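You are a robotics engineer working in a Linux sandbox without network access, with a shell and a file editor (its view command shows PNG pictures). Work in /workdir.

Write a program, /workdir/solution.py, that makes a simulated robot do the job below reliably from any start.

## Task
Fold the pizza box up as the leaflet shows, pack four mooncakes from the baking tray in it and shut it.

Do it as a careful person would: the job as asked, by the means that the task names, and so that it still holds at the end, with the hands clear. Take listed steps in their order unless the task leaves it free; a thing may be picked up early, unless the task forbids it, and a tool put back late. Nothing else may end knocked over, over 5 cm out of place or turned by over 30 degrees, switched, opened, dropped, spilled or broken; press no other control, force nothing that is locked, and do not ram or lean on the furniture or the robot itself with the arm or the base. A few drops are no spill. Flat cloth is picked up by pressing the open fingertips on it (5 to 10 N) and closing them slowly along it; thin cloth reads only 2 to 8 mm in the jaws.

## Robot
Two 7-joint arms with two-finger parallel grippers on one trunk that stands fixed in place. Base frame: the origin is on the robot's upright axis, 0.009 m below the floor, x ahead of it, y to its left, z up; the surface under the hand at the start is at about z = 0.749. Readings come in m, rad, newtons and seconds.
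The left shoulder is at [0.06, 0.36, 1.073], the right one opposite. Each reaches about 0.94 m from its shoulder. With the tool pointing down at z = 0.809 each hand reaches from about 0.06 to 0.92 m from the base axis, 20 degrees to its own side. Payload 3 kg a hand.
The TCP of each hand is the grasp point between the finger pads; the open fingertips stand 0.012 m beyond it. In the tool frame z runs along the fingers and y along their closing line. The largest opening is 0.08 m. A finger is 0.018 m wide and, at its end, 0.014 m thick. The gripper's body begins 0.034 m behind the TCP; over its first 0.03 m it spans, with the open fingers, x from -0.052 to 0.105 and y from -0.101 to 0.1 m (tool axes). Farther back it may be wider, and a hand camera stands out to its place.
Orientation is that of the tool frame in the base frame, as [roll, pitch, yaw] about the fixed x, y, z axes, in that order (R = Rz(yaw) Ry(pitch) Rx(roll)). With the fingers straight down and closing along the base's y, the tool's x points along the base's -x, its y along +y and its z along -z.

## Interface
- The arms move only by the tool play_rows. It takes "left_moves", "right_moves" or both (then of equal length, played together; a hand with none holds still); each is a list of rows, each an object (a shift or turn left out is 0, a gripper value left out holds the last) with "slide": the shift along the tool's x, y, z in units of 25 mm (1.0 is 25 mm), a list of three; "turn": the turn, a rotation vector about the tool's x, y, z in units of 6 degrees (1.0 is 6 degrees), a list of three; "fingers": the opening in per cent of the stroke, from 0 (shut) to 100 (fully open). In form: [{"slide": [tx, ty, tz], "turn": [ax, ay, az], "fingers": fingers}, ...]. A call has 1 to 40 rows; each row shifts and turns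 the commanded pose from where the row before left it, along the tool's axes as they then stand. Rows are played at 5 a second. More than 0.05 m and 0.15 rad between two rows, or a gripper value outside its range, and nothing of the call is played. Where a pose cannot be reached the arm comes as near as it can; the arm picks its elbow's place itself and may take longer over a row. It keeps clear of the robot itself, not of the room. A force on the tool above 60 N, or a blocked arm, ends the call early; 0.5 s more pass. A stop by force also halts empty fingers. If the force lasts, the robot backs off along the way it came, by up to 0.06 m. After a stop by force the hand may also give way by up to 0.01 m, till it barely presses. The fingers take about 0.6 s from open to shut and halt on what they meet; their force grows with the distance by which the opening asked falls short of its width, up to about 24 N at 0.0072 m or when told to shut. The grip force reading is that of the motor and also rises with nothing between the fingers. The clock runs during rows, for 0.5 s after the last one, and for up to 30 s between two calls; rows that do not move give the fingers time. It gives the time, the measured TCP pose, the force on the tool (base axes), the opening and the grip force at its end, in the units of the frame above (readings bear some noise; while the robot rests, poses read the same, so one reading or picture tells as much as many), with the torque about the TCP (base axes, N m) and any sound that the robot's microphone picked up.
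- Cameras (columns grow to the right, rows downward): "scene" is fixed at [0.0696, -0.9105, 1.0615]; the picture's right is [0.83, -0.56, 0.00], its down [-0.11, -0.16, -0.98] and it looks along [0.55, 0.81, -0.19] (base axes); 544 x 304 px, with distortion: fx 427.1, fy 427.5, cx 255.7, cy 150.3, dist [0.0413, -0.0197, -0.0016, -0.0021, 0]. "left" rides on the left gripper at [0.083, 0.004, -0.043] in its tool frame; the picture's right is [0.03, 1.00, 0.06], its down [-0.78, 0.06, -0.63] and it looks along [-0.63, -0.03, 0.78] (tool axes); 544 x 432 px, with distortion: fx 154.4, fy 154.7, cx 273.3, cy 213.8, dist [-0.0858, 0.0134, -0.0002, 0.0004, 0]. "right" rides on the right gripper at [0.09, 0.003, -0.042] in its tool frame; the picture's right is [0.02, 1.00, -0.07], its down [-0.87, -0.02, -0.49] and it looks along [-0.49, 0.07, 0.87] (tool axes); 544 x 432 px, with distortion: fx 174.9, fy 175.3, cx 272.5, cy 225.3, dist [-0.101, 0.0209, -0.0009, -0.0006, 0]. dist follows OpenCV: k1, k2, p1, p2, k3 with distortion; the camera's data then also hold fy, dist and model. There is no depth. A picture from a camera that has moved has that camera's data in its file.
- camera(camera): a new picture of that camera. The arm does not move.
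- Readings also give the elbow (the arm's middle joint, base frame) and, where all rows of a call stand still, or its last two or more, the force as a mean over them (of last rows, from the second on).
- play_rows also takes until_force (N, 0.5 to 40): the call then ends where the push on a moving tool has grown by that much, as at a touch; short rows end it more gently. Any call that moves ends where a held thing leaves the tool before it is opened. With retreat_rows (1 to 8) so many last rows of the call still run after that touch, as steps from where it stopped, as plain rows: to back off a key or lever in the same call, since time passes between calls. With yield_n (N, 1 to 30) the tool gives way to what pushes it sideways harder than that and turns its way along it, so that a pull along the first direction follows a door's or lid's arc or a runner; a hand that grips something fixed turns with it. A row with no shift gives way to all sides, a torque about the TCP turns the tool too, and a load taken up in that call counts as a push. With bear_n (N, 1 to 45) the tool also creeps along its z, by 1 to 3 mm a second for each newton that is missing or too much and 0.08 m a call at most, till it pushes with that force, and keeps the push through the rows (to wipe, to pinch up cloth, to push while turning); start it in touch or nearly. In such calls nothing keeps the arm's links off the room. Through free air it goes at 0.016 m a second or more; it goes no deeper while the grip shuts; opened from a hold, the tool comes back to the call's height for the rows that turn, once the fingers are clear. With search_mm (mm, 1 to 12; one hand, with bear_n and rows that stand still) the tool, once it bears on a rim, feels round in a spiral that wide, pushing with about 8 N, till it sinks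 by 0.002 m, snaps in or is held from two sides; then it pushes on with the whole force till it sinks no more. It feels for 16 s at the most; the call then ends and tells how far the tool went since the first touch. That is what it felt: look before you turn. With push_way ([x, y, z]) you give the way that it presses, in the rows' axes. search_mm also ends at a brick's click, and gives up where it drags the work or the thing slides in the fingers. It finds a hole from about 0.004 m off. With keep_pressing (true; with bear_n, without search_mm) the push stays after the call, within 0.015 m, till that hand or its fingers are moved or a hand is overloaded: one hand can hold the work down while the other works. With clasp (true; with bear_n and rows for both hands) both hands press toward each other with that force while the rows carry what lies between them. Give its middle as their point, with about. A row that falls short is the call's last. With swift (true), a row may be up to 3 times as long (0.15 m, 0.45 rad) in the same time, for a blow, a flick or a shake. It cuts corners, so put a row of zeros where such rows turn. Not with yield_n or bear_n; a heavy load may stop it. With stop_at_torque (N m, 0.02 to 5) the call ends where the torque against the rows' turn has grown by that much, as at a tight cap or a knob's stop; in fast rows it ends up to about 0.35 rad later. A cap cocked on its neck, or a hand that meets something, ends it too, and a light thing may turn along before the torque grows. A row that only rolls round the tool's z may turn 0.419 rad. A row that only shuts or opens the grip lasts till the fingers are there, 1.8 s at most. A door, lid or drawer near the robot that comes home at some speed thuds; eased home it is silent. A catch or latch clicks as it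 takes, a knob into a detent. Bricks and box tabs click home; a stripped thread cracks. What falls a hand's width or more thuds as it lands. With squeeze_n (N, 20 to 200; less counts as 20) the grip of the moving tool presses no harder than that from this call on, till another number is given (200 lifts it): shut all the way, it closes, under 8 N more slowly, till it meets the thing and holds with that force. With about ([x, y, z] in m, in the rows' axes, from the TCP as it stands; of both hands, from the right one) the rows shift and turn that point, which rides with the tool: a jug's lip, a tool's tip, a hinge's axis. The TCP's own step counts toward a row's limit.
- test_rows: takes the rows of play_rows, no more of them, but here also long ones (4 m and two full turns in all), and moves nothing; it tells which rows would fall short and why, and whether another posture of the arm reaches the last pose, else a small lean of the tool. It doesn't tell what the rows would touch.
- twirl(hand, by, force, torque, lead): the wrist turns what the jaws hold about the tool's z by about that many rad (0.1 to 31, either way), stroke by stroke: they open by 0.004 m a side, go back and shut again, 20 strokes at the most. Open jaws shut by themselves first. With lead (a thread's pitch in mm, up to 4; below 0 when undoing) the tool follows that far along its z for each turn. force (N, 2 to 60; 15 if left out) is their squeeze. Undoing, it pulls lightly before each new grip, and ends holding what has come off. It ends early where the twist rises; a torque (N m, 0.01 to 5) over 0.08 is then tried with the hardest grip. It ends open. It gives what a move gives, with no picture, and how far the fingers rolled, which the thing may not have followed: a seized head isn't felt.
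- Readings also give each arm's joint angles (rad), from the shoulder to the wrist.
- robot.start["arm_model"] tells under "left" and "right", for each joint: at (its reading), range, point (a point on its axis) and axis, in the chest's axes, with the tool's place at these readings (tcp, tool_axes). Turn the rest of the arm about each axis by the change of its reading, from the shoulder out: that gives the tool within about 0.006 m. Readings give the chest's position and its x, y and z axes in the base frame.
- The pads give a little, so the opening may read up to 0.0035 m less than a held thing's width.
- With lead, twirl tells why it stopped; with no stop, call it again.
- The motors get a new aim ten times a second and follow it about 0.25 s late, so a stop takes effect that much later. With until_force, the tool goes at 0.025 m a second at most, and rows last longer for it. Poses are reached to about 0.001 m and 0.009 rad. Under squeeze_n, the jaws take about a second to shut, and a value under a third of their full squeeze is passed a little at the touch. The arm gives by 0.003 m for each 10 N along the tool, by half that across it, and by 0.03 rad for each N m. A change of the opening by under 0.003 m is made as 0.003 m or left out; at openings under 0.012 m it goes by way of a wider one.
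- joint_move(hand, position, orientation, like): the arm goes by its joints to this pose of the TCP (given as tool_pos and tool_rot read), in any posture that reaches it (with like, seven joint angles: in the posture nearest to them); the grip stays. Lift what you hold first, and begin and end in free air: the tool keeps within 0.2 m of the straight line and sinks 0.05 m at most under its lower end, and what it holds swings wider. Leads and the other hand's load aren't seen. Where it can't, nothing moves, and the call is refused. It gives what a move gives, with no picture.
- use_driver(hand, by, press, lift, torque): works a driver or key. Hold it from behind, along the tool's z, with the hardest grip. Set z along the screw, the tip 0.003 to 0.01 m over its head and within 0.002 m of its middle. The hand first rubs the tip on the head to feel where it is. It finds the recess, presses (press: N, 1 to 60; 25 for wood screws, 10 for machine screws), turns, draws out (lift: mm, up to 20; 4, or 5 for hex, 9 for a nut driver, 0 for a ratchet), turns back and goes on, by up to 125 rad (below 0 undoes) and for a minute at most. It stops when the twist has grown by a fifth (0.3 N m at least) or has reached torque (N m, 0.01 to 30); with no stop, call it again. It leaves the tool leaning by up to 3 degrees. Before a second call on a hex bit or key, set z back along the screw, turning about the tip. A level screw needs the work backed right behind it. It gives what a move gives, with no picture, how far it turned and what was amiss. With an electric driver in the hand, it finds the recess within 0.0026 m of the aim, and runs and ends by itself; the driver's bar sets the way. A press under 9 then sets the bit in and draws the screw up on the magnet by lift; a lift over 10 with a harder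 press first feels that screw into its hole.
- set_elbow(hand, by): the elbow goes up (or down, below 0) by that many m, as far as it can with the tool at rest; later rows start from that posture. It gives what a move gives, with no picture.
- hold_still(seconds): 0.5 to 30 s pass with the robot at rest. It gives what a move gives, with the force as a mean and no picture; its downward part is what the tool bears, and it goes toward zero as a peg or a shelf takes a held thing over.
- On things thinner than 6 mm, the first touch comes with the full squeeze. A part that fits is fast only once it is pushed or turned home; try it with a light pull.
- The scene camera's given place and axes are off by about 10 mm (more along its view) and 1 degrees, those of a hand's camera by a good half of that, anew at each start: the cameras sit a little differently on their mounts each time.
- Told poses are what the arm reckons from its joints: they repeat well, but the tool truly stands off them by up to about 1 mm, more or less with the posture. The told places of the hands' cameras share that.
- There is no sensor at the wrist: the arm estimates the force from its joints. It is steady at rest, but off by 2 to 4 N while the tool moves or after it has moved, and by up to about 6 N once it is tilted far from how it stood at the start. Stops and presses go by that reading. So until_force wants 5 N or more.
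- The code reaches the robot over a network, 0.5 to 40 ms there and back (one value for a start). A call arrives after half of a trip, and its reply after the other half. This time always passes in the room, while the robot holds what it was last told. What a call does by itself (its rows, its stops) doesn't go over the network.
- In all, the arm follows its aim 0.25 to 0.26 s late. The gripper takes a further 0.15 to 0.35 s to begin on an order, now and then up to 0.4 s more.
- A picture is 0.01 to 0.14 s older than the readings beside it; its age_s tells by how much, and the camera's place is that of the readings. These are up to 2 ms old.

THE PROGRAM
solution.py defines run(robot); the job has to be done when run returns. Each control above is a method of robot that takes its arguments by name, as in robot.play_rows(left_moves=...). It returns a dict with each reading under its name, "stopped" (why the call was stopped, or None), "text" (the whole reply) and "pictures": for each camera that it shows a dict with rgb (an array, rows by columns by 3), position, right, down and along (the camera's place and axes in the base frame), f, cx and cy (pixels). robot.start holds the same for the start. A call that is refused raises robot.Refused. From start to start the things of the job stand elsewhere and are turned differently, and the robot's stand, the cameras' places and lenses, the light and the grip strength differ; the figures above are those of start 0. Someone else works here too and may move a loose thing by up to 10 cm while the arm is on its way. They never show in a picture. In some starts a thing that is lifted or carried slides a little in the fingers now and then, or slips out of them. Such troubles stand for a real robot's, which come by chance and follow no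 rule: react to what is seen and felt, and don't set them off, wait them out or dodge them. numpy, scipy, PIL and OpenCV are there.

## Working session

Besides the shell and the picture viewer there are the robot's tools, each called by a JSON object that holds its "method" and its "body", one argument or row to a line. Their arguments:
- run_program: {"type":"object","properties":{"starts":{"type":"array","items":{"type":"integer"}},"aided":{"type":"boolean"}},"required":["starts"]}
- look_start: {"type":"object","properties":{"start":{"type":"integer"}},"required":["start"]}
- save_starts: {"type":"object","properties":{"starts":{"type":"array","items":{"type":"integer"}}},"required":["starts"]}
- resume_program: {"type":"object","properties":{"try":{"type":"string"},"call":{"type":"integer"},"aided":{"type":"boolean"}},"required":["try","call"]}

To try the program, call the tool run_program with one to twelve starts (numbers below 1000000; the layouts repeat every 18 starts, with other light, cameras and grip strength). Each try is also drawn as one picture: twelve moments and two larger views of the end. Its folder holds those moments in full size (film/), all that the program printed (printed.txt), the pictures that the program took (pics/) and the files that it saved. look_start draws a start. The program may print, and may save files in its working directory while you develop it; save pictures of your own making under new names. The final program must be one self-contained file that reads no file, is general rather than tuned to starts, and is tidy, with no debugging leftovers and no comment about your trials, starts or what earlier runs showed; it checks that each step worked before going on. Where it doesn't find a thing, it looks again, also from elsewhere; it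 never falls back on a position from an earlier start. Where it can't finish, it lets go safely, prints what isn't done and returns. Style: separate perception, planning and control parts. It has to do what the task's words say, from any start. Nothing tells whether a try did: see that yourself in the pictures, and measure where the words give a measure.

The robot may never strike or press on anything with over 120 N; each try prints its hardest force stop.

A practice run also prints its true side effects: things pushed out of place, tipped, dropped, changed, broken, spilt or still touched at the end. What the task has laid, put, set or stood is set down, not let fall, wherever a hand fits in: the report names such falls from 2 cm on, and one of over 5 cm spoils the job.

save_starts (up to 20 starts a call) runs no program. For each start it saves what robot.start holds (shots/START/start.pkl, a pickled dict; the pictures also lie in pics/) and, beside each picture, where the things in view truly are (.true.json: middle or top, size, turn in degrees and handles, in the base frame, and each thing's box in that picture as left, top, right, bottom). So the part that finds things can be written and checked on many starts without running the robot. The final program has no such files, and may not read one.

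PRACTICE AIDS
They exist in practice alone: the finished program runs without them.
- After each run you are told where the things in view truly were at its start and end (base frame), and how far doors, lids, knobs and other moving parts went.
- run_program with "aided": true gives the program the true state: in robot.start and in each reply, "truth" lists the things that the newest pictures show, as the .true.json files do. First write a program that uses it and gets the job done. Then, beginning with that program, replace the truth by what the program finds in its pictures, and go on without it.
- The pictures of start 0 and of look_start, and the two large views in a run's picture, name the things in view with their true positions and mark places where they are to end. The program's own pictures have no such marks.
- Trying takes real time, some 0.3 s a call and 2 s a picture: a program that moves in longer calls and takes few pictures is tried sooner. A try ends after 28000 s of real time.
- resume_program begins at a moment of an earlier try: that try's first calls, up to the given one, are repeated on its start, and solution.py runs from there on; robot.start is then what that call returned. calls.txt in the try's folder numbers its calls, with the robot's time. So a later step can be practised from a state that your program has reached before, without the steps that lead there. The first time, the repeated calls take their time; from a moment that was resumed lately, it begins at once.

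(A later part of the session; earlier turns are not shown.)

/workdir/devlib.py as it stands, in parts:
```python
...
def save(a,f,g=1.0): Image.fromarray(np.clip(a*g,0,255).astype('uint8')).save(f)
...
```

```bash
cd /workdir && ls && cat solution.py && cat devlib.py
```

```text
dev0.py
devlib.py
pics
runs
shots
solution.py
start0
tmp
import numpy as np, pickle, json, time
from scipy.spatial.transform import Rotation as Rot
np.set_printoptions(precision=1,suppress=True,linewidth=200)
def rot(ax,a): return Rot.from_euler(ax,a,degrees=True).as_matrix()
DOWN=np.diag([-1.,1,-1])
class Dev:
    def __init__(s,robot):
        s.robot=robot; s.r=robot.start; s.P=[]; s.T={}
        if 'left_tool_pos' not in s.r: s.r=robot.hold_still(seconds=0.5)
        s.cmd={h:s.pose(h) for h in('left','right')}
        s.upd(robot.start)
    def upd(s,r):
        for t in r.get('truth',[]): s.T[t['name'].replace('pizza box ','')]=t
    def pose(s,h):
        return np.array(s.r[h+'_tool_pos'])*1000, Rot.from_euler('xyz',s.r[h+'_tool_rot']).as_matrix()
    def pic(s,c):
        r=s.robot.camera(camera=c); s.upd(r); r['state']=s.r; s.P.append(r); pickle.dump(s.P,open('P.pkl','wb')); return r
    def rows(s,h,wps,step=30,turn=7):
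        p0,R0=s.cmd[h]; out=[]
        for p1,R1 in wps:
            p1=np.array(p1,float)
            rv=Rot.from_matrix(R0.T@R1).as_rotvec()
            n=int(max(np.linalg.norm(p1-p0)/step,np.degrees(np.linalg.norm(rv))/turn))+1
            R=R0
            for i in range(n):
                out.append(dict(slide=list(R.T@(p1-p0)/n/25),turn=list(rv/n/np.radians(6))))
                R=R@Rot.from_rotvec(rv/n).as_matrix()
            p0,R0=p1,R1
        s.cmd[h]=(p0,R0)
        return out
    def go(s,h,wps,step=30,turn=7,fingers=None,**kw):
        rows=s.rows(h,wps,step,turn)
        if fingers is not None: rows[0]['fingers']=fingers
        for i in range(0,len(rows),40):
            s.r=s.robot.play_rows(**{h+'_moves':rows[i:i+40]},**kw); s.upd(s.r)
            if s.r['stopped']: break
        s.show(h)
    def show(s,h):
        p,R=s.pose(h)
        print(s.r['time'],h,p,'err',p-s.cmd[h][0],np.degrees(Rot.from_matrix(R@s.cmd[h][1].T).as_rotvec()),'F',s.r[h+'_ft_force'],s.r[h+'_gripper_width'],s.r['stopped'],s.r['text'].split('time:')[0].strip())
    def frame(s):
        T=s.T; c=np.array(T['pizza box']['centre'])*1000
        loc={'back wall':(86.6,0),'front wall':(-86.6,0),'left side':(0,81.6),'right side':(0,-81.6)}
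        s.Rb=rot('z',T['pizza box']['yaw']+90)
        est=[c]+[np.array(T[k]['pivot'])*1000-s.Rb@[*v,0] for k,v in loc.items() if k in T]
        est=[e for e in est if np.linalg.norm(e-c)<2.5]
        s.ob=np.mean(est,0); s.ob[2]=s.z0
    def ori(s,cam,lean_to=0,lean=0):
        a=np.radians(lean_to)
        return s.Rb@Rot.from_rotvec(np.radians(lean)*np.array([-np.sin(a),np.cos(a),0])).as_matrix()@rot('z',cam+180)@DOWN
    def at(s,p,R,tip=(0,0,12)):
        return s.ob+s.Rb@np.array(p,float)-R@np.array(tip,float),R
    def ang(s,tag=''):
        n={'left side':'LS','right side':'RS','left front ear':'LFE','right front ear':'RFE','front wall':'FW','wall top':'WT','inner wall':'IW','left back ear':'LBE','right back ear':'RBE','back wall':'BW','lid':'LID','left lid wing':'LW','right lid wing':'RW','lid flap':'FL'}
        live={t['name'].replace('pizza box ','') for t in s.last}
        b=s.T['pizza box']
        print('   #',tag,b['centre'],b['yaw'],b['tilt'],' '.join(f"{v}{'=' if k in live else '~'}{s.T[k]["now"]:.1f}" for k,v in n.items() if k in s.T and (abs(s.T[k]['now'])>0.5)))
    def upd(s,r):
        if 'truth' in r: s.last=r['truth']
        for t in r.get('truth',[]): s.T[t['name'].replace('pizza box ','')]=t
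    def touch(s,h,v,f=6,step=1):
        p0,R=s.cmd[h]; v=s.Rb@np.array(v,float)
        s.go(h,[(p0+v,R)],step=step,until_force=f)
        if s.r['stopped']:
            u=v/np.linalg.norm(v); s.cmd[h]=(p0+u*((s.pose(h)[0]-p0)@u),R)
        print('   touch at',s.Rb.T@(s.cmd[h][0]-s.ob))
    def rel(s,h,v,**kw):
        s.go(h,[(s.cmd[h][0]+s.Rb@np.array(v,float),s.cmd[h][1])],**kw)
    def show(s,h):
        p,R=s.pose(h); B=s.Rb.T
        print(s.r['time'],h[0],B@(p-s.ob),'err',B@(p-s.cmd[h][0]),'F',B@s.r[h+'_ft_force'],s.r['text'].split('time:')[0].strip()[:90],s.r.get('sound',''))
    def show(s,h):
        p,R=s.pose(h); B=s.Rb.T
        ex=[l[:150] for l in s.r['text'].split('\n') if not l.startswith(('time','left_','right_','chest','left joints','right joints'))]
        print(s.r['time'],h[0],B@(p-s.ob),'err',B@(p-s.cmd[h][0]),'F',B@s.r[h+'_ft_force'],*ex)
    def ang(s,tag=''):
        n={'left side':'LS','right side':'RS','left front ear':'LFE','right front ear':'RFE','front wall':'FW','wall top':'WT','inner wall':'IW','left back ear':'LBE','right back ear':'RBE','back wall':'BW','lid':'LID','left lid wing':'LW','right lid wing':'RW','lid flap':'FL'}
        live={t['name'].replace('pizza box ','') for t in s.last}
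        b=s.T['pizza box']
        return ' '.join(map(str,['#',np.round(s.Rb.T@(np.array(b['centre'])*1000-s.ob)).astype(int),b['yaw'],b['tilt'],' '.join(f"{v}{'=' if k in live else '~'}{s.T[k]["now"]:.1f}" for k,v in n.items() if k in s.T and (abs(s.T[k]['now'])>0.5))]))
    def show(s,h):
        p,R=s.pose(h); B=s.Rb.T
        ex=[l[:130] for l in s.r['text'].split('\n') if not l.startswith(('time','left_','right_','chest','left joints','right joints'))]
        f=lambda v:','.join(f'{x:.1f}' for x in v)
        print(s.r['time'],h[0],f(B@(p-s.ob)),'e',f(B@(p-s.cmd[h][0])),'F',f(B@s.r[h+'_ft_force']),s.ang(),*ex)
    tips={'left':(0,0,12),'right':(0,0,12)}
    def show(s,h):
        p,R=s.pose(h); B=s.Rb.T; t=np.array(s.tips[h],float); pc,Rc=s.cmd[h]
        ex=[l[:130] for l in s.r['text'].split('\n') if not l.startswith(('time','left_','right_','chest','left joints','right joints'))]
        f=lambda v:','.join(f'{x:.1f}' for x in v)
        print(s.r['time'],h[0],f(B@(p+R@t-s.ob)),'e',f(B@(p+R@t-pc-Rc@t)),'r',f(B@np.degrees(Rot.from_matrix(R@Rc.T).as_rotvec())),'F',f(B@s.r[h+'_ft_force']),'w%.1f'%(1000*s.r[h+'_gripper_width']),s.ang(),*ex)
def run(robot):
    d=Dev(robot); d.z0=749.1; d.pic('scene'); d.frame()
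    sh=d.show; d.show=lambda h:None
    d.rel('right',[0,0,80]); d.cmd['right']=d.pose('right')
    Rr=d.ori(0,90,8)
    d.go('right',[d.at([60,58,28],Rr),d.at([60,58,-6],Rr)],step=10,fingers=0)
    d.show=sh
    Rl=d.ori(-90); tip=(-9,0,12); X=-50;d.tips['left']=tip
    P=lambda a,r=34:d.at([X,-81.6-r*np.cos(np.radians(a))-1.5*np.sin(np.radians(a))+2,1.5+r*np.sin(np.radians(a))-1.5*np.cos(np.radians(a))],Rl,tip)
    d.go('left',[d.at([X,-145,0],Rl,tip)]); d.pic('left')
    d.go('left',[d.at([X,-116,0],Rl,tip),d.at([X,-96,25],Rl,tip)],step=5)
    def back(): d.go('left',[P(100),d.at([X,-130,15],Rl,tip)],step=6)
    d.go('left',[P(90)],step=5); back()
    d.go('left',[P(90)],step=8); back()
    d.go('left',[P(90)],step=8); d.r=robot.hold_still(seconds=20);d.upd(d.r);d.show('left'); back()
    d.go('left',[P(90),P(120)],step=8); back()
    d.go('left',[P(90),P(120),P(150)],step=8); back()
    d.go('left',[P(90),P(120),P(150),P(175)],step=8); back()
    d.r=robot.hold_still(seconds=20);d.upd(d.r);d.show('left')
    d.pic('left');d.pic('right')
import pickle,numpy as np,cv2
from PIL import Image
def project(pic,P):
    P=np.asarray(P,float); d=P-np.asarray(pic['position'])
    x=d@np.asarray(pic['right']);y=d@np.asarray(pic['down']);z=d@np.asarray(pic['along'])
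    z=np.maximum(z,1e-4)
    x=x/z;y=y/z;k1,k2,p1,p2,k3=pic['dist'];r2=x*x+y*y
    g=1+k1*r2+k2*r2**2+k3*r2**3
    xd=x*g+2*p1*x*y+p2*(r2+2*x*x);yd=y*g+p1*(r2+2*y*y)+2*p2*x*y
    return np.stack([pic['f']*xd+pic['cx'],pic['fy']*yd+pic['cy']],-1)
def rect(pic,o,ex,ey,xr,yr,res):
    X,Y=np.meshgrid(np.arange(xr[0],xr[1],res),np.arange(yr[1],yr[0],-res))
    P=np.asarray(o)+X[...,None]*ex+Y[...,None]*ey
    uv=project(pic,P).astype('float32')
    return cv2.remap(pic['rgb'],uv[...,0],uv[...,1],cv2.INTER_CUBIC)
def save(a,f,g=1.0): Image.fromarray(np.clip(a*g,0,255).astype('uint8')).save(f)
def sheet(run,idx=None,cols=3,g=1.8,out='tmp/a.png',scale=1,crop=None):
    import glob
    P=pickle.load(open(glob.glob(f'runs/{run:03d}_*/P.pkl')[0],'rb'))
    ims=[]
    for i,p in enumerate(P):
        if idx is not None and i not in idx: continue
        (c,pic),=p['pictures'].items(); a=pic['rgb']
        if c!='scene': a=a[::-1,::-1]
        b=np.zeros((432,544,3),'uint8'); b[:a.shape[0]]=np.clip(a*g,0,255)
        if crop: b=b[crop[1]:crop[3],crop[0]:crop[2]].copy()
        if scale!=1: b=cv2.resize(b,None,fx=scale,fy=scale,interpolation=cv2.INTER_CUBIC if scale>1 else cv2.INTER_AREA)
        cv2.putText(b,str(i)+' '+str(p.get('tag','')),(5,15),0,0.5,(255,255,0)); ims.append(b)
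    while len(ims)%cols: ims.append(ims[0]*0)
    save(np.vstack([np.hstack(ims[i:i+cols]) for i in range(0,len(ims),cols)]),out)
    return P
```

View /workdir/start0/pics/000_scene.png

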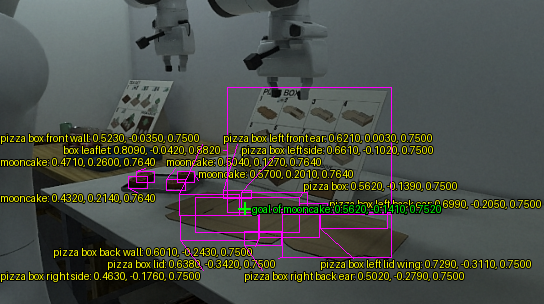

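{"method": "resume_program", "body": {
  "try": "017_start0",
  "call": 31,
  "aided": true
}}

```text
start 0: the program ran to its end; ended at 146 s after 22 calls; force stops 0; side effects: cake box is still touched; picture: runs/018_start0/film.png
truly, at the start (base frame, m): pizza box middle [0.562, -0.139, 0.75], turned -159.0 degrees; mooncake middle [0.57, 0.201, 0.764], turned 138.0 degrees; pizza box inside top [0.562, -0.141, 0.752], turned -159.0 degrees; mooncake middle [0.432, 0.214, 0.764], turned 69.0 degrees; mooncake middle [0.504, 0.127, 0.764], turned -104.0 degrees; mooncake middle [0.471, 0.26, 0.764], turned -56.0 degrees; pizza box left back ear middle [0.699, -0.205, 0.75], turned to 0.0 degrees (shut 90.0, open 0.0); pizza box back wall middle [0.601, -0.243, 0.75], turned to -0.0 degrees (shut 90.0, open 0.0); pizza box left side middle [0.661, -0.102, 0.75], turned to 0.0 degrees (shut 90.0, open 0.0); box leaflet middle [0.809, -0.042, 0.882], turned -80.0 degrees; pizza box left lid wing middle [0.729, -0.311, 0.75], turned to 0.0 degrees (shut 90.0, open 0.0); pizza box lid middle [0.638, -0.342, 0.75], turned to 0.0 degrees (shut 90.0, open 0.0); pizza box right back ear middle [0.502, -0.279, 0.75], turned to 0.0 degrees (shut 90.0, open 0.0); pizza box right side middle [0.463, -0.176, 0.75], turned to 0.0 degrees (shut 90.0, open 0.0); pizza box left front ear middle [0.621, 0.003, 0.75], turned to -0.0 degrees (shut 90.0, open 0.0); pizza box front wall middle [0.523, -0.035, 0.75], turned to -0.0 degrees (shut 90.0, open 0.0)
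truly, at the end (base frame, m): pizza box middle [0.411, -0.18, 0.75], turned -172.0 degrees; mooncake middle [0.57, 0.201, 0.764], turned 138.0 degrees; pizza box inside top [0.412, -0.182, 0.752], turned -172.0 degrees; mooncake middle [0.432, 0.214, 0.764], turned 69.0 degrees; mooncake middle [0.504, 0.127, 0.764], turned -104.0 degrees; mooncake middle [0.471, 0.26, 0.764], turned -56.0 degrees; pizza box left back ear middle [0.531, -0.275, 0.751], turned to 1.3 degrees (shut 90.0, open 0.0); pizza box right side middle [0.325, -0.192, 0.774], turned to 76.6 degrees (shut 90.0, open 0.0); pizza box left side middle [0.516, -0.166, 0.751], turned to 0.9 degrees (shut 90.0, open 0.0); pizza box back wall middle [0.426, -0.29, 0.75], turned to 0.0 degrees (shut 90.0, open 0.0); pizza box right front ear middle [0.304, -0.082, 0.772], turned to -12.2 degrees (shut 90.0, open 0.0); pizza box right back ear middle [0.334, -0.301, 0.772], turned to -12.1 degrees (shut 90.0, open 0.0); pizza box front wall middle [0.397, -0.071, 0.75], turned to -0.0 degrees (shut 90.0, open 0.0); pizza box left lid wing middle [0.535, -0.385, 0.75], turned to 0.0 degrees (shut 90.0, open 0.0); pizza box lid middle [0.44, -0.395, 0.75], turned to -0.0 degrees (shut 90.0, open 0.0); pizza box wall top middle [0.393, -0.043, 0.75], turned to 0.0 degrees (shut 90.0, open 0.0)
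truly, parts that move: pizza box left back ear turns from 90 (shut) to 0 (open) degrees: 0 at the start, 0 to 2.4 on the way, 1.3 at the end; pizza box back wall turns from 90 (shut) to 0 (open) degrees: -0 at the start, -0 to 2.5 on the way, 0 at the end; pizza box left side turns from 90 (shut) to 0 (open) degrees: 0 at the start, 0 to 0.9 on the way, 0.9 at the end; pizza box left lid wing turns from 90 (shut) to 0 (open) degrees: 0 at the start, 0 to 0 on the way, 0 at the end; pizza box lid turns from 90 (shut) to 0 (open) degrees: 0 at the start, 0 to 0 on the way, -0 at the end; pizza box right back ear turns from 90 (shut) to 0 (open) degrees: 0 at the start, -22.9 to 1.4 on the way, -12.1 at the end; pizza box right side turns from 90 (shut) to 0 (open) degrees: 0 at the start, 0 to 146.2 on the way, 76.6 at the end; pizza box left front ear turns from 90 (shut) to 0 (open) degrees: -0 at the start, -0 to 0.1 on the way, 0.1 at the end
69.1 l -51.0,-145.5,-0.5 e -1.0,-0.5,-0.5 r -0.1,0.1,-0.4 F -0.3,0.5,0.5 w0.0 # [ 0 -1  1] -171.0 0 RS=16.6 LBE=1.3 RBE=1.3
72.2 l -49.8,-98.1,27.1 e 0.2,-2.1,2.1 r 0.1,-0.1,-0.5 F -1.7,-7.6,4.2 w0.0 # [0 4 1] -171.0 0 RS=65.1 LBE=1.3 RBE=1.3
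73.6 l -50.9,-82.3,34.4 e -0.9,-1.2,-1.1 r -0.2,0.1,-0.4 F -0.3,-5.0,-1.6 w0.0 # [-1  5  3] -172.0 1 LS=0.9 RS=83.1 LBE=1.3 RBE=1.3
76.3 l -50.3,-130.8,15.4 e -0.3,-0.8,0.4 r 0.0,0.0,-0.4 F 0.1,0.6,0.2 w0.0 # [-1  4  1] -172.0 0 LS=0.9 RS=41.7 LBE=1.3 RBE=1.3
78.2 l -50.4,-82.8,35.0 e -0.4,-1.7,-0.5 r -0.2,0.1,-0.5 F -0.6,-5.0,0.0 w0.0 # [-1  4  1] -172.0 0 LS=0.9 RS=83.4 LBE=1.3 RBE=1.3
80.9 l -50.7,-130.5,15.7 e -0.7,-0.5,0.7 r 0.0,0.1,-0.4 F -0.1,-0.4,0.4 w0.0 # [-1  4  1] -172.0 0 LS=0.9 RS=43.4 LBE=1.3 RBE=1.3
82.9 l -49.9,-82.8,34.7 e 0.1,-1.7,-0.8 r -0.1,0.1,-0.5 F 0.0,-3.6,-0.7 w0.0 # [-1  4  1] -172.0 0 LS=0.9 RS=83.5 LBE=1.3 RBE=1.3
103.4 l -50.3,-82.6,34.7 e -0.3,-1.5,-0.8 r -0.1,0.1,-0.4 F -1.9,-3.5,-0.3 w0.0 # [-2  5  1] -172.0 0 LS=0.9 RS=83.7 LBE=1.3 RBE=1.3
106.1 l -49.9,-130.8,14.5 e 0.1,-0.8,-0.5 r 0.0,0.1,-0.4 F -0.4,0.9,1.0 w0.0 # [-2  5  1] -172.0 0 LS=0.9 RS=46.7 LBE=1.3 RBE=1.3
108.6 l -49.3,-66.4,32.2 e 0.7,-2.5,0.5 r -0.2,0.0,-0.5 F 0.7,-6.7,2.2 w0.0 # [-2  5  1] -172.0 0 LS=0.9 RS=109.9 LBE=1.3 RBE=1.3
111.5 l -50.7,-130.4,15.3 e -0.7,-0.4,0.3 r -0.0,-0.0,-0.4 F -0.7,0.6,0.4 w0.0 # [-2  5  1] -172.0 0 LS=0.9 RS=53.7 LBE=1.3 RBE=1.3
114.7 l -49.7,-54.9,22.4 e 0.3,-4.0,2.6 r -0.2,0.0,-0.5 F -3.5,-9.3,7.9 w0.0 # [-2  5  1] -172.0 0 LS=0.9 RS=137.3 RFE=-4.4 LBE=1.3 RBE=-4.3
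118.2 l -50.2,-131.3,15.0 e -0.2,-1.3,0.0 r 0.0,0.0,-0.4 F -0.2,1.4,-0.1 w0.0 # [-2  5  1] -172.0 0 LS=0.9 RS=69.2 RFE=-0.9 LBE=1.3 RBE=-0.9
121.7 l -49.6,-52.6,18.4 e 0.4,-6.7,12.5 r 0.1,0.1,-0.5 F -12.4,-17.4,31.8 w0.0 # [-2  5  1] -172.0 0 LS=0.9 RS=146.2 RFE=-22.9 LBE=1.3 RBE=-22.9
125.6 l -50.5,-131.3,15.2 e -0.5,-1.3,0.2 r 0.0,0.0,-0.4 F 0.1,1.8,0.9 w0.0 # [-2  5  1] -172.0 0 LS=0.9 RS=76.6 RFE=-12.2 LBE=1.3 RBE=-12.1
146.2 l -50.5,-131.3,15.3 e -0.5,-1.3,0.3 r -0.1,0.1,-0.4 F 0.2,1.7,0.8 w0.0 # [-3  4  1] -172.0 0 LS=0.9 RS=76.6 RFE=-12.2 LBE=1.3 RBE=-12.1
```

```bash
mkdir -p /workdir/src && cd /workdir && cat > src/geometry.py <<'EOF'
import numpy as np
import cv2
from scipy import ndimage, optimize
from scipy.spatial.transform import Rotation

# ---------------------------------------------------------------------------
# Geometry.  Lengths are in mm, angles in degrees, poses are 4 x 4 matrices.
# ---------------------------------------------------------------------------

LEFT, RIGHT = "left", "right"
HANDS = (LEFT, RIGHT)


class Failed(Exception):
    """A step could not be done."""


def cos(a):
    return np.cos(np.radians(a))


def sin(a):
    return np.sin(np.radians(a))


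def wrap(a):
    return (a + 180.0) % 360.0 - 180.0


def shift(x=0.0, y=0.0, z=0.0):
    pose = np.eye(4)
    pose[:3, 3] = x, y, z
    return pose


def turn(axis, angle):
    pose = np.eye(4)
    i, j = {"x": (1, 2), "y": (2, 0), "z": (0, 1)}[axis]
    pose[i, i] = pose[j, j] = cos(angle)
    pose[j, i] = sin(angle)
    pose[i, j] = -pose[j, i]
    return pose


def flat_pose(x, y, z, yaw):
    return shift(x, y, z) @ turn("z", yaw)


def yaw_of(pose):
    return np.degrees(np.arctan2(pose[1, 0], pose[0, 0]))


def inverse(pose):
    return np.linalg.inv(pose)


def apply(pose, points):
    return np.asarray(points, float) @ pose[:3, :3].T + pose[:3, 3]


def rotation_between(a, b):
    """Rotation vector (degrees, in the axes of a) that leads from a to b."""
    return np.degrees(Rotation.from_matrix(a[:3, :3].T @ b[:3, :3]).as_rotvec())


def blend(a, b, share):
    pose = np.eye(4)
    pose[:3, :3] = a[:3, :3] @ Rotation.from_rotvec(np.radians(rotation_between(a, b)) * share).as_matrix()
    pose[:3, 3] = a[:3, 3] + share * (b[:3, 3] - a[:3, 3])
    return pose


TIP = (0.0, 0.0, 12.0)


def tool(point, camera, lean=0.0, towards=0.0, tip=TIP):
    """Pose of a downward tool whose point `tip` lies at `point`.

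    `camera` is the bearing on which the hand's camera stands out; the wrist
    leans by `lean` on the bearing `towards`.
    """
    return (shift(*point) @ turn("z", towards) @ turn("y", lean) @ turn("z", camera - towards)
            @ turn("x", 180) @ shift(*(-np.asarray(tip, float))))
EOF
cat > src/control.py <<'EOF'
# ---------------------------------------------------------------------------
# Control
# ---------------------------------------------------------------------------

FULL_OPENING = 80.0


class Arms:
    """Plays paths of absolute tool poses and keeps the latest readings."""

    def __init__(self, robot):
        self.robot = robot
        self.reading = robot.start
        if "left_tool_pos" not in self.reading:
            self.reading = robot.hold_still(seconds=0.5)
        self.aim = {hand: self.pose(hand) for hand in HANDS}
        self.heard = ""

    def pose(self, hand):
        pose = shift(*np.multiply(self.reading[hand + "_tool_pos"], 1000.0))
        pose[:3, :3] = Rotation.from_euler("xyz", self.reading[hand + "_tool_rot"]).as_matrix()
        return pose

    def force(self, hand):
        return np.array(self.reading[hand + "_ft_force"], float)

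    def opening(self, hand):
        return 1000.0 * self.reading[hand + "_gripper_width"]

    def lag(self, hand):
        """How far the tool is held off its aim."""
        return self.pose(hand)[:3, 3] - self.aim[hand][:3, 3]

    def _note(self, reply):
        self.reading = reply
        self.heard += " ".join(line for line in reply["text"].splitlines() if "sound" in line or "click" in line)

    def _steps(self, paths, speed, spin):
        """Cuts the paths into poses a row apart, equally many for each hand."""
        steps = {hand: [] for hand in paths}
        last = {hand: self.aim[hand] for hand in paths}
        for k in range(max(len(path) for path in paths.values())):
            goal = {hand: path[min(k, len(path) - 1)] for hand, path in paths.items()}
            count = 1 + int(max(max(np.linalg.norm(goal[h][:3, 3] - last[h][:3, 3]) * 5.0 / speed,
                                    np.linalg.norm(rotation_between(last[h], goal[h])) * 5.0 / spin)
                                for h in paths))
            for hand in paths:
                steps[hand] += [blend(last[hand], goal[hand], (i + 1) / count) for i in range(count)]
            last = goal
        return steps

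    def _rows(self, hand, poses):
        return [{"slide": (apply(inverse(a), b[:3, 3]) / 25.0).tolist(),
                 "turn": (rotation_between(a, b) / 6.0).tolist()}
                for a, b in zip([self.aim[hand]] + poses, poses)]

    def move(self, paths, speed=200.0, spin=40.0, grip=None, **options):
        """Moves the hands along {hand: [poses]} at `speed` mm/s; `grip` is {hand: opening}."""
        steps = self._steps(paths, speed, spin)
        for first in range(0, len(next(iter(steps.values()))), 40):
            part = {hand: poses[first:first + 40] for hand, poses in steps.items()}
            rows = {hand + "_moves": self._rows(hand, poses) for hand, poses in part.items()}
            for hand, opening in (grip or {}).items():
                rows[hand + "_moves"][0]["fingers"] = 100.0 * opening / FULL_OPENING
            self._note(self.robot.play_rows(**rows, **options))
            for hand, poses in part.items():
                self.aim[hand] = poses[-1]
            if self.reading["stopped"] or "out of reach" in self.reading["text"]:
                for hand in part:
                    self.aim[hand] = self.pose(hand)
                raise Failed("a move ended early: %s" % (self.reading["stopped"] or "out of reach"))

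    def grip(self, hand, opening, **options):
        rows = [{"fingers": 100.0 * opening / FULL_OPENING}, {}, {}]
        self._note(self.robot.play_rows(**{hand + "_moves": rows}, **options))

    def repose(self, hand, pose, like):
        """Goes to a pose by the joints, into the posture nearest to `like`."""
        self._note(self.robot.joint_move(
            hand=hand, position=(pose[:3, 3] / 1000.0).tolist(),
            orientation=Rotation.from_matrix(pose[:3, :3]).as_euler("xyz").tolist(), like=list(like)))
        self.aim[hand] = pose
EOF
cat > src/dev.py <<'EOF'
import pickle, base64
np.set_printoptions(precision=1,suppress=True,linewidth=200)
NAMES={'left side':'LS','right side':'RS','left front ear':'LFE','right front ear':'RFE','front wall':'FW','wall top':'WT','inner wall':'IW','left back ear':'LBE','right back ear':'RBE','back wall':'BW','lid':'LID','left lid wing':'LW','right lid wing':'RW','lid flap':'FL'}
class Spy:
    def __init__(s,robot,n0=0):
        s._r=robot; s.n=n0; s.T={}; s.live=set(); s.P=[]; s.start=robot.start; s.Refused=robot.Refused; s.last=robot.start; s._u(robot.start)
    def _u(s,r):
        if 'truth' in r:
            s.live=set(); s.cakes=[t for t in r['truth'] if t['name']=='mooncake']
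            for t in r['truth']:
                k=t['name'].replace('pizza box ',''); s.T[k]=t; s.live.add(k)
    def __getattr__(s,name):
        f=getattr(s._r,name)
        def g(**kw):
            s.n+=1; r=f(**kw); s._u(r)
            if name=='camera':
                r['state']=s.last; r['n']=s.n; s.P.append(r); pickle.dump(r,open('P%03d.pkl'%(len(s.P)-1),'wb'))
            elif 'left_tool_pos' in r: s.last=r
            return r
        return g
class DevArms(Arms):
    box=np.eye(4); z0=749.1; quiet=False
    def truebox(s):
        T=s.robot.T; c=np.array(T['pizza box']['centre'])*1000
        loc={'back wall':(86.6,0),'front wall':(-86.6,0),'left side':(0,81.6),'right side':(0,-81.6)}
        Rb=turn('z',T['pizza box']['yaw']+90)[:3,:3]
        est=[c]+[np.array(T[k]['pivot'])*1000-Rb@[*v,0] for k,v in loc.items() if k in s.robot.live]
        o=np.mean([e for e in est if np.linalg.norm(e-c)<2.5],0)
        return flat_pose(o[0],o[1],s.z0,T['pizza box']['yaw']+90)
    def frame(s):
        s.box=s.truebox(); return s.box
    def ang(s):
        T=s.robot.T
        if 'pizza box' not in T: return ''
        b=T['pizza box']; d=apply(inverse(s.box),np.array(b['centre'])*1000)
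        return '#%.0f,%.0f,%.0f y%.0f t%s '%(*d,wrap(b['yaw']+90-yaw_of(s.box)),b['tilt'])+' '.join(f"{v}{'' if k in s.robot.live else '~'}{T[k]['now']:.0f}" for k,v in NAMES.items() if k in T and abs(T[k]['now'])>1.5)
    def show(s,h):
        B=s.box[:3,:3].T; f=lambda v,n=0:','.join(f'{x:.{n}f}' for x in v)
        ex=[l[:150] for l in s.reading['text'].split('\n') if l and not l.startswith(('time','left_','right_','chest','left joints','right joints'))]
        print(s.robot.n,h[0],f(apply(inverse(s.box)@s.pose(h),TIP)),'e',f(B@s.lag(h),1),'F',f(B@s.force(h)),'w%.0f'%s.opening(h),s.ang(),*ex)
    def move(s,paths,*a,**k):
        try: Arms.move(s,paths,*a,**k)
        except Failed: 
            for h in paths: s.show(h)
            raise
        if not s.quiet:
            for h in paths: s.show(h)
    def grip(s,h,*a,**k):
        Arms.grip(s,h,*a,**k)
        if not s.quiet: s.show(h)
    def go(s,h,poses,speed=200,w=None,**k):
        s.move({h:[s.box@p for p in poses]},speed,grip=None if w is None else {h:w},**k)
    def rel(s,h,v,speed=200,w=None,**k):
        s.go(h,[shift(*v)@inverse(s.box)@s.aim[h]],speed,w,**k)
    def pic(s,c): return s.robot.camera(camera=c)
    def mark(s,name,**extra):
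        st=dict(n=s.robot.n,aim=dict(s.aim),box=s.box,z0=s.z0,T=s.robot.T,extra=extra)
        pickle.dump(st,open('mark_%s.pkl'%name,'wb')); print('MARK',name,s.robot.n)
def begin(robot):
    st=pickle.loads(base64.b64decode(STATE)) if STATE else None
    spy=Spy(robot,st['n'] if st else 0); a=DevArms(spy)
    if st:
        a.aim=st['aim']; a.box=st['box']; a.z0=st['z0']; spy.T={**st['T'],**spy.T}; a.extra=st['extra']
    return a
EOF
cat > mk.py <<'EOF'
#!/usr/bin/env python3
"""mk.py exp.py [run mark]  -> solution.py for an experiment"""
import sys,glob,base64,pickle,os
parts=[p for p in ['geometry','model','perception','planning','control','job','dev'] if os.path.exists(f'src/{p}.py')]
src='\n\n'.join(open(f'src/{p}.py').read() for p in parts)
st=''
if len(sys.argv)>2:
    f=glob.glob(f'runs/{int(sys.argv[2]):03d}_*/mark_{sys.argv[3]}.pkl')[0]; b=open(f,'rb').read(); st=base64.b64encode(b).decode()
    import pickletools
    ns={'__name__':'solution'}
    try: print('resume',f.split('/')[1],pickle.loads(b)['n'])
    except Exception as e: print(e)
open('solution.py','w').write(src+f'\nSTATE={st!r}\n'+open(sys.argv[1]).read())
compile(open('solution.py').read(),'s','exec')
EOF
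chmod +x mk.py
cat >> devlib.py <<'EOF'
def load(run):
    import glob
    return [pickle.load(open(f,'rb')) for f in sorted(glob.glob(f'runs/{run:03d}_*/P[0-9]*.pkl'))]
def sheet(run,idx=None,cols=3,g=1.8,out='tmp/a.png',scale=1,crop=None):
    P=load(run); ims=[]
    for i,p in enumerate(P):
        if idx is not None and i not in idx: continue
        (c,pic),=p['pictures'].items(); a=pic['rgb']
        if c!='scene': a=a[::-1,::-1]
        b=np.zeros((432,544,3),'uint8'); b[:a.shape[0]]=np.clip(a*g,0,255)
        if crop: b=b[crop[1]:crop[3],crop[0]:crop[2]].copy()
        if scale!=1: b=cv2.resize(b,None,fx=scale,fy=scale,interpolation=cv2.INTER_CUBIC if scale>1 else cv2.INTER_AREA)
        cv2.putText(b,str(i),(5,15),0,0.5,(255,255,0)); ims.append(b)
    while len(ims)%cols: ims.append(ims[0]*0)
    save(np.vstack([np.hstack(ims[i:i+cols]) for i in range(0,len(ims),cols)]),out)
    return P
EOF
cat > tmp/e.py <<'EOF'
def run(robot):
    a=begin(robot); a.pic('scene'); B=a.frame(); a.quiet=True
    # two-handed push from the far side into a work pose
    PL=lambda z,o=0:tool((-165,77+9+o,z),-90); PR=lambda z,o=0:tool((230,118+9+o,z),90)
    a.move({LEFT:[B@PL(120,8)]},grip={LEFT:0})
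    a.move({RIGHT:[B@PR(120,8)]},grip={RIGHT:0})
    a.move({LEFT:[B@PL(20,8)],RIGHT:[B@PR(20,8)]})
    a.quiet=False
    a.move({LEFT:[B@PL(0.5,8)],RIGHT:[B@PR(0.5,8)]},40)
    G=flat_pose(480,-150,a.z0,-85)
    a.move({LEFT:[blend(B,G,t)@PL(0.5) for t in np.linspace(0,1,5)],RIGHT:[blend(B,G,t)@PR(0.5) for t in np.linspace(0,1,5)]},50)
    a.move({LEFT:[G@PL(0.5,5),G@PL(120,5)],RIGHT:[G@PR(0.5,5),G@PR(120,5)]},100)
    a.box=G; a.show(LEFT); a.frame()
    a.mark('pushed')
    print(a.reading['left_joint angles'],a.reading['right_joint angles'])
EOF
python3 - <<'EOF'
import json,glob
for s in range(18):
    T={}
    for f in glob.glob(f'/workdir/shots/{s}/pics/*.true.json'):
        d=json.load(open(f)); d=d if isinstance(d,list) else d.get('things',d)
        for t in d: T[t['name']]=t
    if s==0: print(list(T)); print(T['box leaflet'])
    print(s,[(k[:9],T[k].get('centre'),T[k].get('yaw')) for k in T if k in('pizza box','box leaflet') or 'tray' in k])
EOF
```

```text
['pizza box', 'mooncake', 'pizza box inside', 'pizza box left back ear', 'pizza box back wall', 'pizza box left side', 'box leaflet', 'pizza box left lid wing', 'pizza box lid', 'pizza box right back ear', 'pizza box right side', 'pizza box left front ear', 'pizza box front wall']
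{'name': 'box leaflet', 'centre': [0.809, -0.042, 0.882], 'size': [0.42, 0.193, 0.265], 'yaw': -80.0, 'tilt': 0, 'foot_top_z': [0.749, 1.014], 'box': [77, 179, 251, 307]}
0 [('pizza box', [0.562, -0.139, 0.75], -159.0), ('box leafl', [0.809, -0.042, 0.882], -80.0)]
1 [('pizza box', [0.492, -0.052, 0.736], -160.0), ('box leafl', [0.793, 0.057, 0.867], -76.0), ('baking tr', [0.484, 0.346, 0.741], -116.0)]
2 [('pizza box', [0.503, -0.211, 0.739], 164.0), ('baking tr', [0.632, 0.104, 0.743], -142.0)]
3 [('pizza box', [0.547, -0.152, 0.75], -174.0), ('baking tr', [0.497, 0.395, 0.755], -41.0)]
4 [('pizza box', [0.556, -0.194, 0.734], 116.0), ('baking tr', [0.611, 0.132, 0.739], -15.0), ('box leafl', [0.837, -0.278, 0.866], -100.0)]
5 [('pizza box', [0.557, 0.0, 0.749], -179.0), ('baking tr', [0.58, 0.363, 0.753], -120.0)]
6 [('pizza box', [0.532, -0.189, 0.743], 133.0)]
7 [('pizza box', [0.535, -0.112, 0.741], 175.0), ('baking tr', [0.584, 0.269, 0.746], 56.0)]
8 [('pizza box', [0.532, -0.24, 0.75], 171.0), ('baking tr', [0.671, 0.106, 0.755], -138.0)]
9 [('pizza box', [0.528, -0.246, 0.737], -156.0), ('baking tr', [0.493, 0.169, 0.742], -137.0), ('box leafl', [0.82, -0.121, 0.868], -82.0)]
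10 [('pizza box', [0.597, -0.179, 0.741], 175.0)]
11 [('pizza box', [0.61, -0.244, 0.737], 172.0), ('baking tr', [0.623, 0.182, 0.741], 158.0)]
12 [('pizza box', [0.549, -0.17, 0.736], -159.0), ('baking tr', [0.632, 0.159, 0.741], 164.0)]
13 [('pizza box', [0.489, -0.173, 0.746], 174.0), ('box leafl', [0.848, -0.337, 0.877], -111.0)]
14 [('pizza box', [0.641, -0.21, 0.741], 149.0), ('baking tr', [0.589, 0.157, 0.745], -106.0)]
15 [('pizza box', [0.459, -0.28, 0.74], 167.0)]
16 [('pizza box', [0.491, -0.081, 0.75], 171.0), ('baking tr', [0.586, 0.26, 0.754], 59.0)]
17 [('pizza box', [0.475, -0.211, 0.733], 158.0), ('baking tr', [0.529, 0.162, 0.738], -66.0), ('blue tray', [0.535, 0.512, 0.752], -89.0)]
```

```bash
cd /workdir && cat >> tmp/e.py <<'EOF'
    tilt(a)
def tilt(a):
    a.quiet=True
    H=lambda z:tool((0,104,z),90)
    a.repose(RIGHT,a.box@H(120),[-0.9,1.0,1.1,2.1,-0.5,0.7,-2.5])
    a.go(RIGHT,[H(20)],w=80); a.quiet=False
    a.go(RIGHT,[H(-6)],40)
    # left: closed fingers, outer corner on the near edge
    def P(th,r,dz=0.4,lean=0):
        return tool((0,81.6-r*cos(th)+(dz-1.5)*sin(th),1.5+r*sin(th)+(dz-1.5)*cos(th)),180,lean,-90,tip=(0,14,12))
    a.go(LEFT,[shift(z=100)@P(0,220),shift(z=20)@P(0,220)],w=0)
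    a.go(LEFT,[P(0,220),P(0,208)],30)
    a.pic('left')
    for t0,t1 in((0,5),(5,15),(15,30),(30,45)):
        a.go(LEFT,[P(t,208,lean=t*0.7) for t in np.arange(t0+1.25,t1+.1,1.25)],60)
    a.pic('left'); a.pic('scene')
    a.go(LEFT,[P(t,208,lean=t*0.7) for t in np.arange(42.5,15,-2.5)],60)
    a.go(LEFT,[P(17,225,lean=12)],60)
    a.mark('tilted')
    print(a.reading['left_joint angles'],a.reading['right_joint angles'])
EOF
./mk.py tmp/e.py; python3 -c "
import sys; sys.path.insert(0,'src')
from geometry import *
print(tool((0,0,0),180).round(2)); print(tool((0,0,0),180,30,-90).round(2))"
```

```text
[[-1.  0.  0. -0.]
 [ 0.  1.  0. -0.]
 [ 0.  0. -1. 12.]
 [ 0.  0.  0.  1.]]
[[-1.    0.   -0.    0.  ]
 [ 0.    0.87  0.5  -6.  ]
 [ 0.    0.5  -0.87 10.39]
 [ 0.    0.    0.    1.  ]]
```

{"method": "run_program", "body": {
  "starts": [0],
  "aided": true
}}

```text
start 0: the program crashed; ended at 7 s after 3 calls; force stops 0; side effects: none; picture: runs/019_start0/film.png
truly, at the start (base frame, m): pizza box middle [0.562, -0.139, 0.75], turned -159.0 degrees; mooncake middle [0.57, 0.201, 0.764], turned 138.0 degrees; pizza box inside top [0.562, -0.141, 0.752], turned -159.0 degrees; mooncake middle [0.432, 0.214, 0.764], turned 69.0 degrees; mooncake middle [0.504, 0.127, 0.764], turned -104.0 degrees; mooncake middle [0.471, 0.26, 0.764], turned -56.0 degrees; pizza box left back ear middle [0.699, -0.205, 0.75], turned to 0.0 degrees (shut 90.0, open 0.0); pizza box back wall middle [0.601, -0.243, 0.75], turned to -0.0 degrees (shut 90.0, open 0.0); pizza box left side middle [0.661, -0.102, 0.75], turned to 0.0 degrees (shut 90.0, open 0.0); box leaflet middle [0.809, -0.042, 0.882], turned -80.0 degrees; pizza box left lid wing middle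 [0.729, -0.311, 0.75], turned to 0.0 degrees (shut 90.0, open 0.0); pizza box lid middle [0.638, -0.342, 0.75], turned to 0.0 degrees (shut 90.0, open 0.0); pizza box right back ear middle [0.502, -0.279, 0.75], turned to 0.0 degrees (shut 90.0, open 0.0); pizza box right side middle [0.463, -0.176, 0.75], turned to 0.0 degrees (shut 90.0, open 0.0); pizza box left front ear middle [0.621, 0.003, 0.75], turned to -0.0 degrees (shut 90.0, open 0.0); pizza box front wall middle [0.523, -0.035, 0.75], turned to -0.0 degrees (shut 90.0, open 0.0)
truly, at the end (base frame, m): pizza box middle [0.562, -0.139, 0.75], turned -159.0 degrees; mooncake middle [0.57, 0.201, 0.764], turned 138.0 degrees; pizza box inside top [0.562, -0.141, 0.752], turned -159.0 degrees; mooncake middle [0.432, 0.214, 0.764], turned 69.0 degrees; mooncake middle [0.504, 0.127, 0.764], turned -104.0 degrees; mooncake middle [0.471, 0.26, 0.764], turned -56.0 degrees; pizza box left front ear middle [0.621, 0.003, 0.75], turned to -0.0 degrees (shut 90.0, open 0.0); pizza box left lid wing middle [0.729, -0.311, 0.75], turned to 0.0 degrees (shut 90.0, open 0.0); pizza box inner wall middle [0.504, 0.015, 0.75], turned to 0.0 degrees (shut 90.0, open 0.0); pizza box wall top middle [0.513, -0.01, 0.75], turned to -0.0 degrees (shut 90.0, open 0.0); pizza box front wall middle [0.523, -0.035, 0.75], turned to -0.0 degrees (shut 90.0, open 0.0); pizza box left back ear middle [0.699, -0.205, 0.75], turned to 0.0 degrees (shut 90.0, open 0.0); pizza box lid middle [0.638, -0.342, 0.75], turned to 0.0 degrees (shut 90.0, open 0.0); pizza box left side middle [0.661, -0.102, 0.75], turned to 0.0 degrees (shut 90.0, open 0.0); baking tray middle [0.503, 0.195, 0.755], turned 46.0 degrees; pizza box lid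 flap middle [0.673, -0.436, 0.75], turned to 0.0 degrees (shut 90.0, open 0.0)
truly, parts that move: pizza box left back ear turns from 90 (shut) to 0 (open) degrees: 0 at the start, 0 to 0 on the way, 0 at the end; pizza box back wall turns from 90 (shut) to 0 (open) degrees: -0 at the start, -0 to -0 on the way, -0 at the end; pizza box left side turns from 90 (shut) to 0 (open) degrees: 0 at the start, 0 to 0 on the way, 0 at the end; pizza box left lid wing turns from 90 (shut) to 0 (open) degrees: 0 at the start, 0 to 0 on the way, 0 at the end; pizza box lid turns from 90 (shut) to 0 (open) degrees: 0 at the start, 0 to 0 on the way, 0 at the end; pizza box right back ear turns from 90 (shut) to 0 (open) degrees: 0 at the start, 0 to 0 on the way, 0 at the end; pizza box right side turns from 90 (shut) to 0 (open) degrees: 0 at the start, 0 to 0 on the way, 0 at the end; pizza box left front ear turns from 90 (shut) to 0 (open) degrees: -0 at the start, -0 to -0 on the way, -0 at the end
3 r 217,129,131 e 0.0,0.0,0.0 F 1,-0,-1 w0 #0,0,1 y0 t0  right hand out of reach, approached as far as the arm can: row 19 (row 19: joint 7 at its end (1 is at the shoulder); short by 0.006 m and 0.07 rad)
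Traceback (most recent call last):
  File "solution.py", line 241, in run
    a.move({RIGHT:[B@PR(120,8)]},grip={RIGHT:0})
    ~~~~~~^^^^^^^^^^^^^^^^^^^^^^^^^^^^^^^^^^^^^^
  File "solution.py", line 211, in move
    try: Arms.move(s,paths,*a,**k)
         ~~~~~~~~~^^^^^^^^^^^^^^^^
  File "solution.py", line 156, in move
    raise Failed("a move ended early: %s" % (self.reading["stopped"] or "out of reach"))
<run_path>.Failed: a move ended early: out of reach
```

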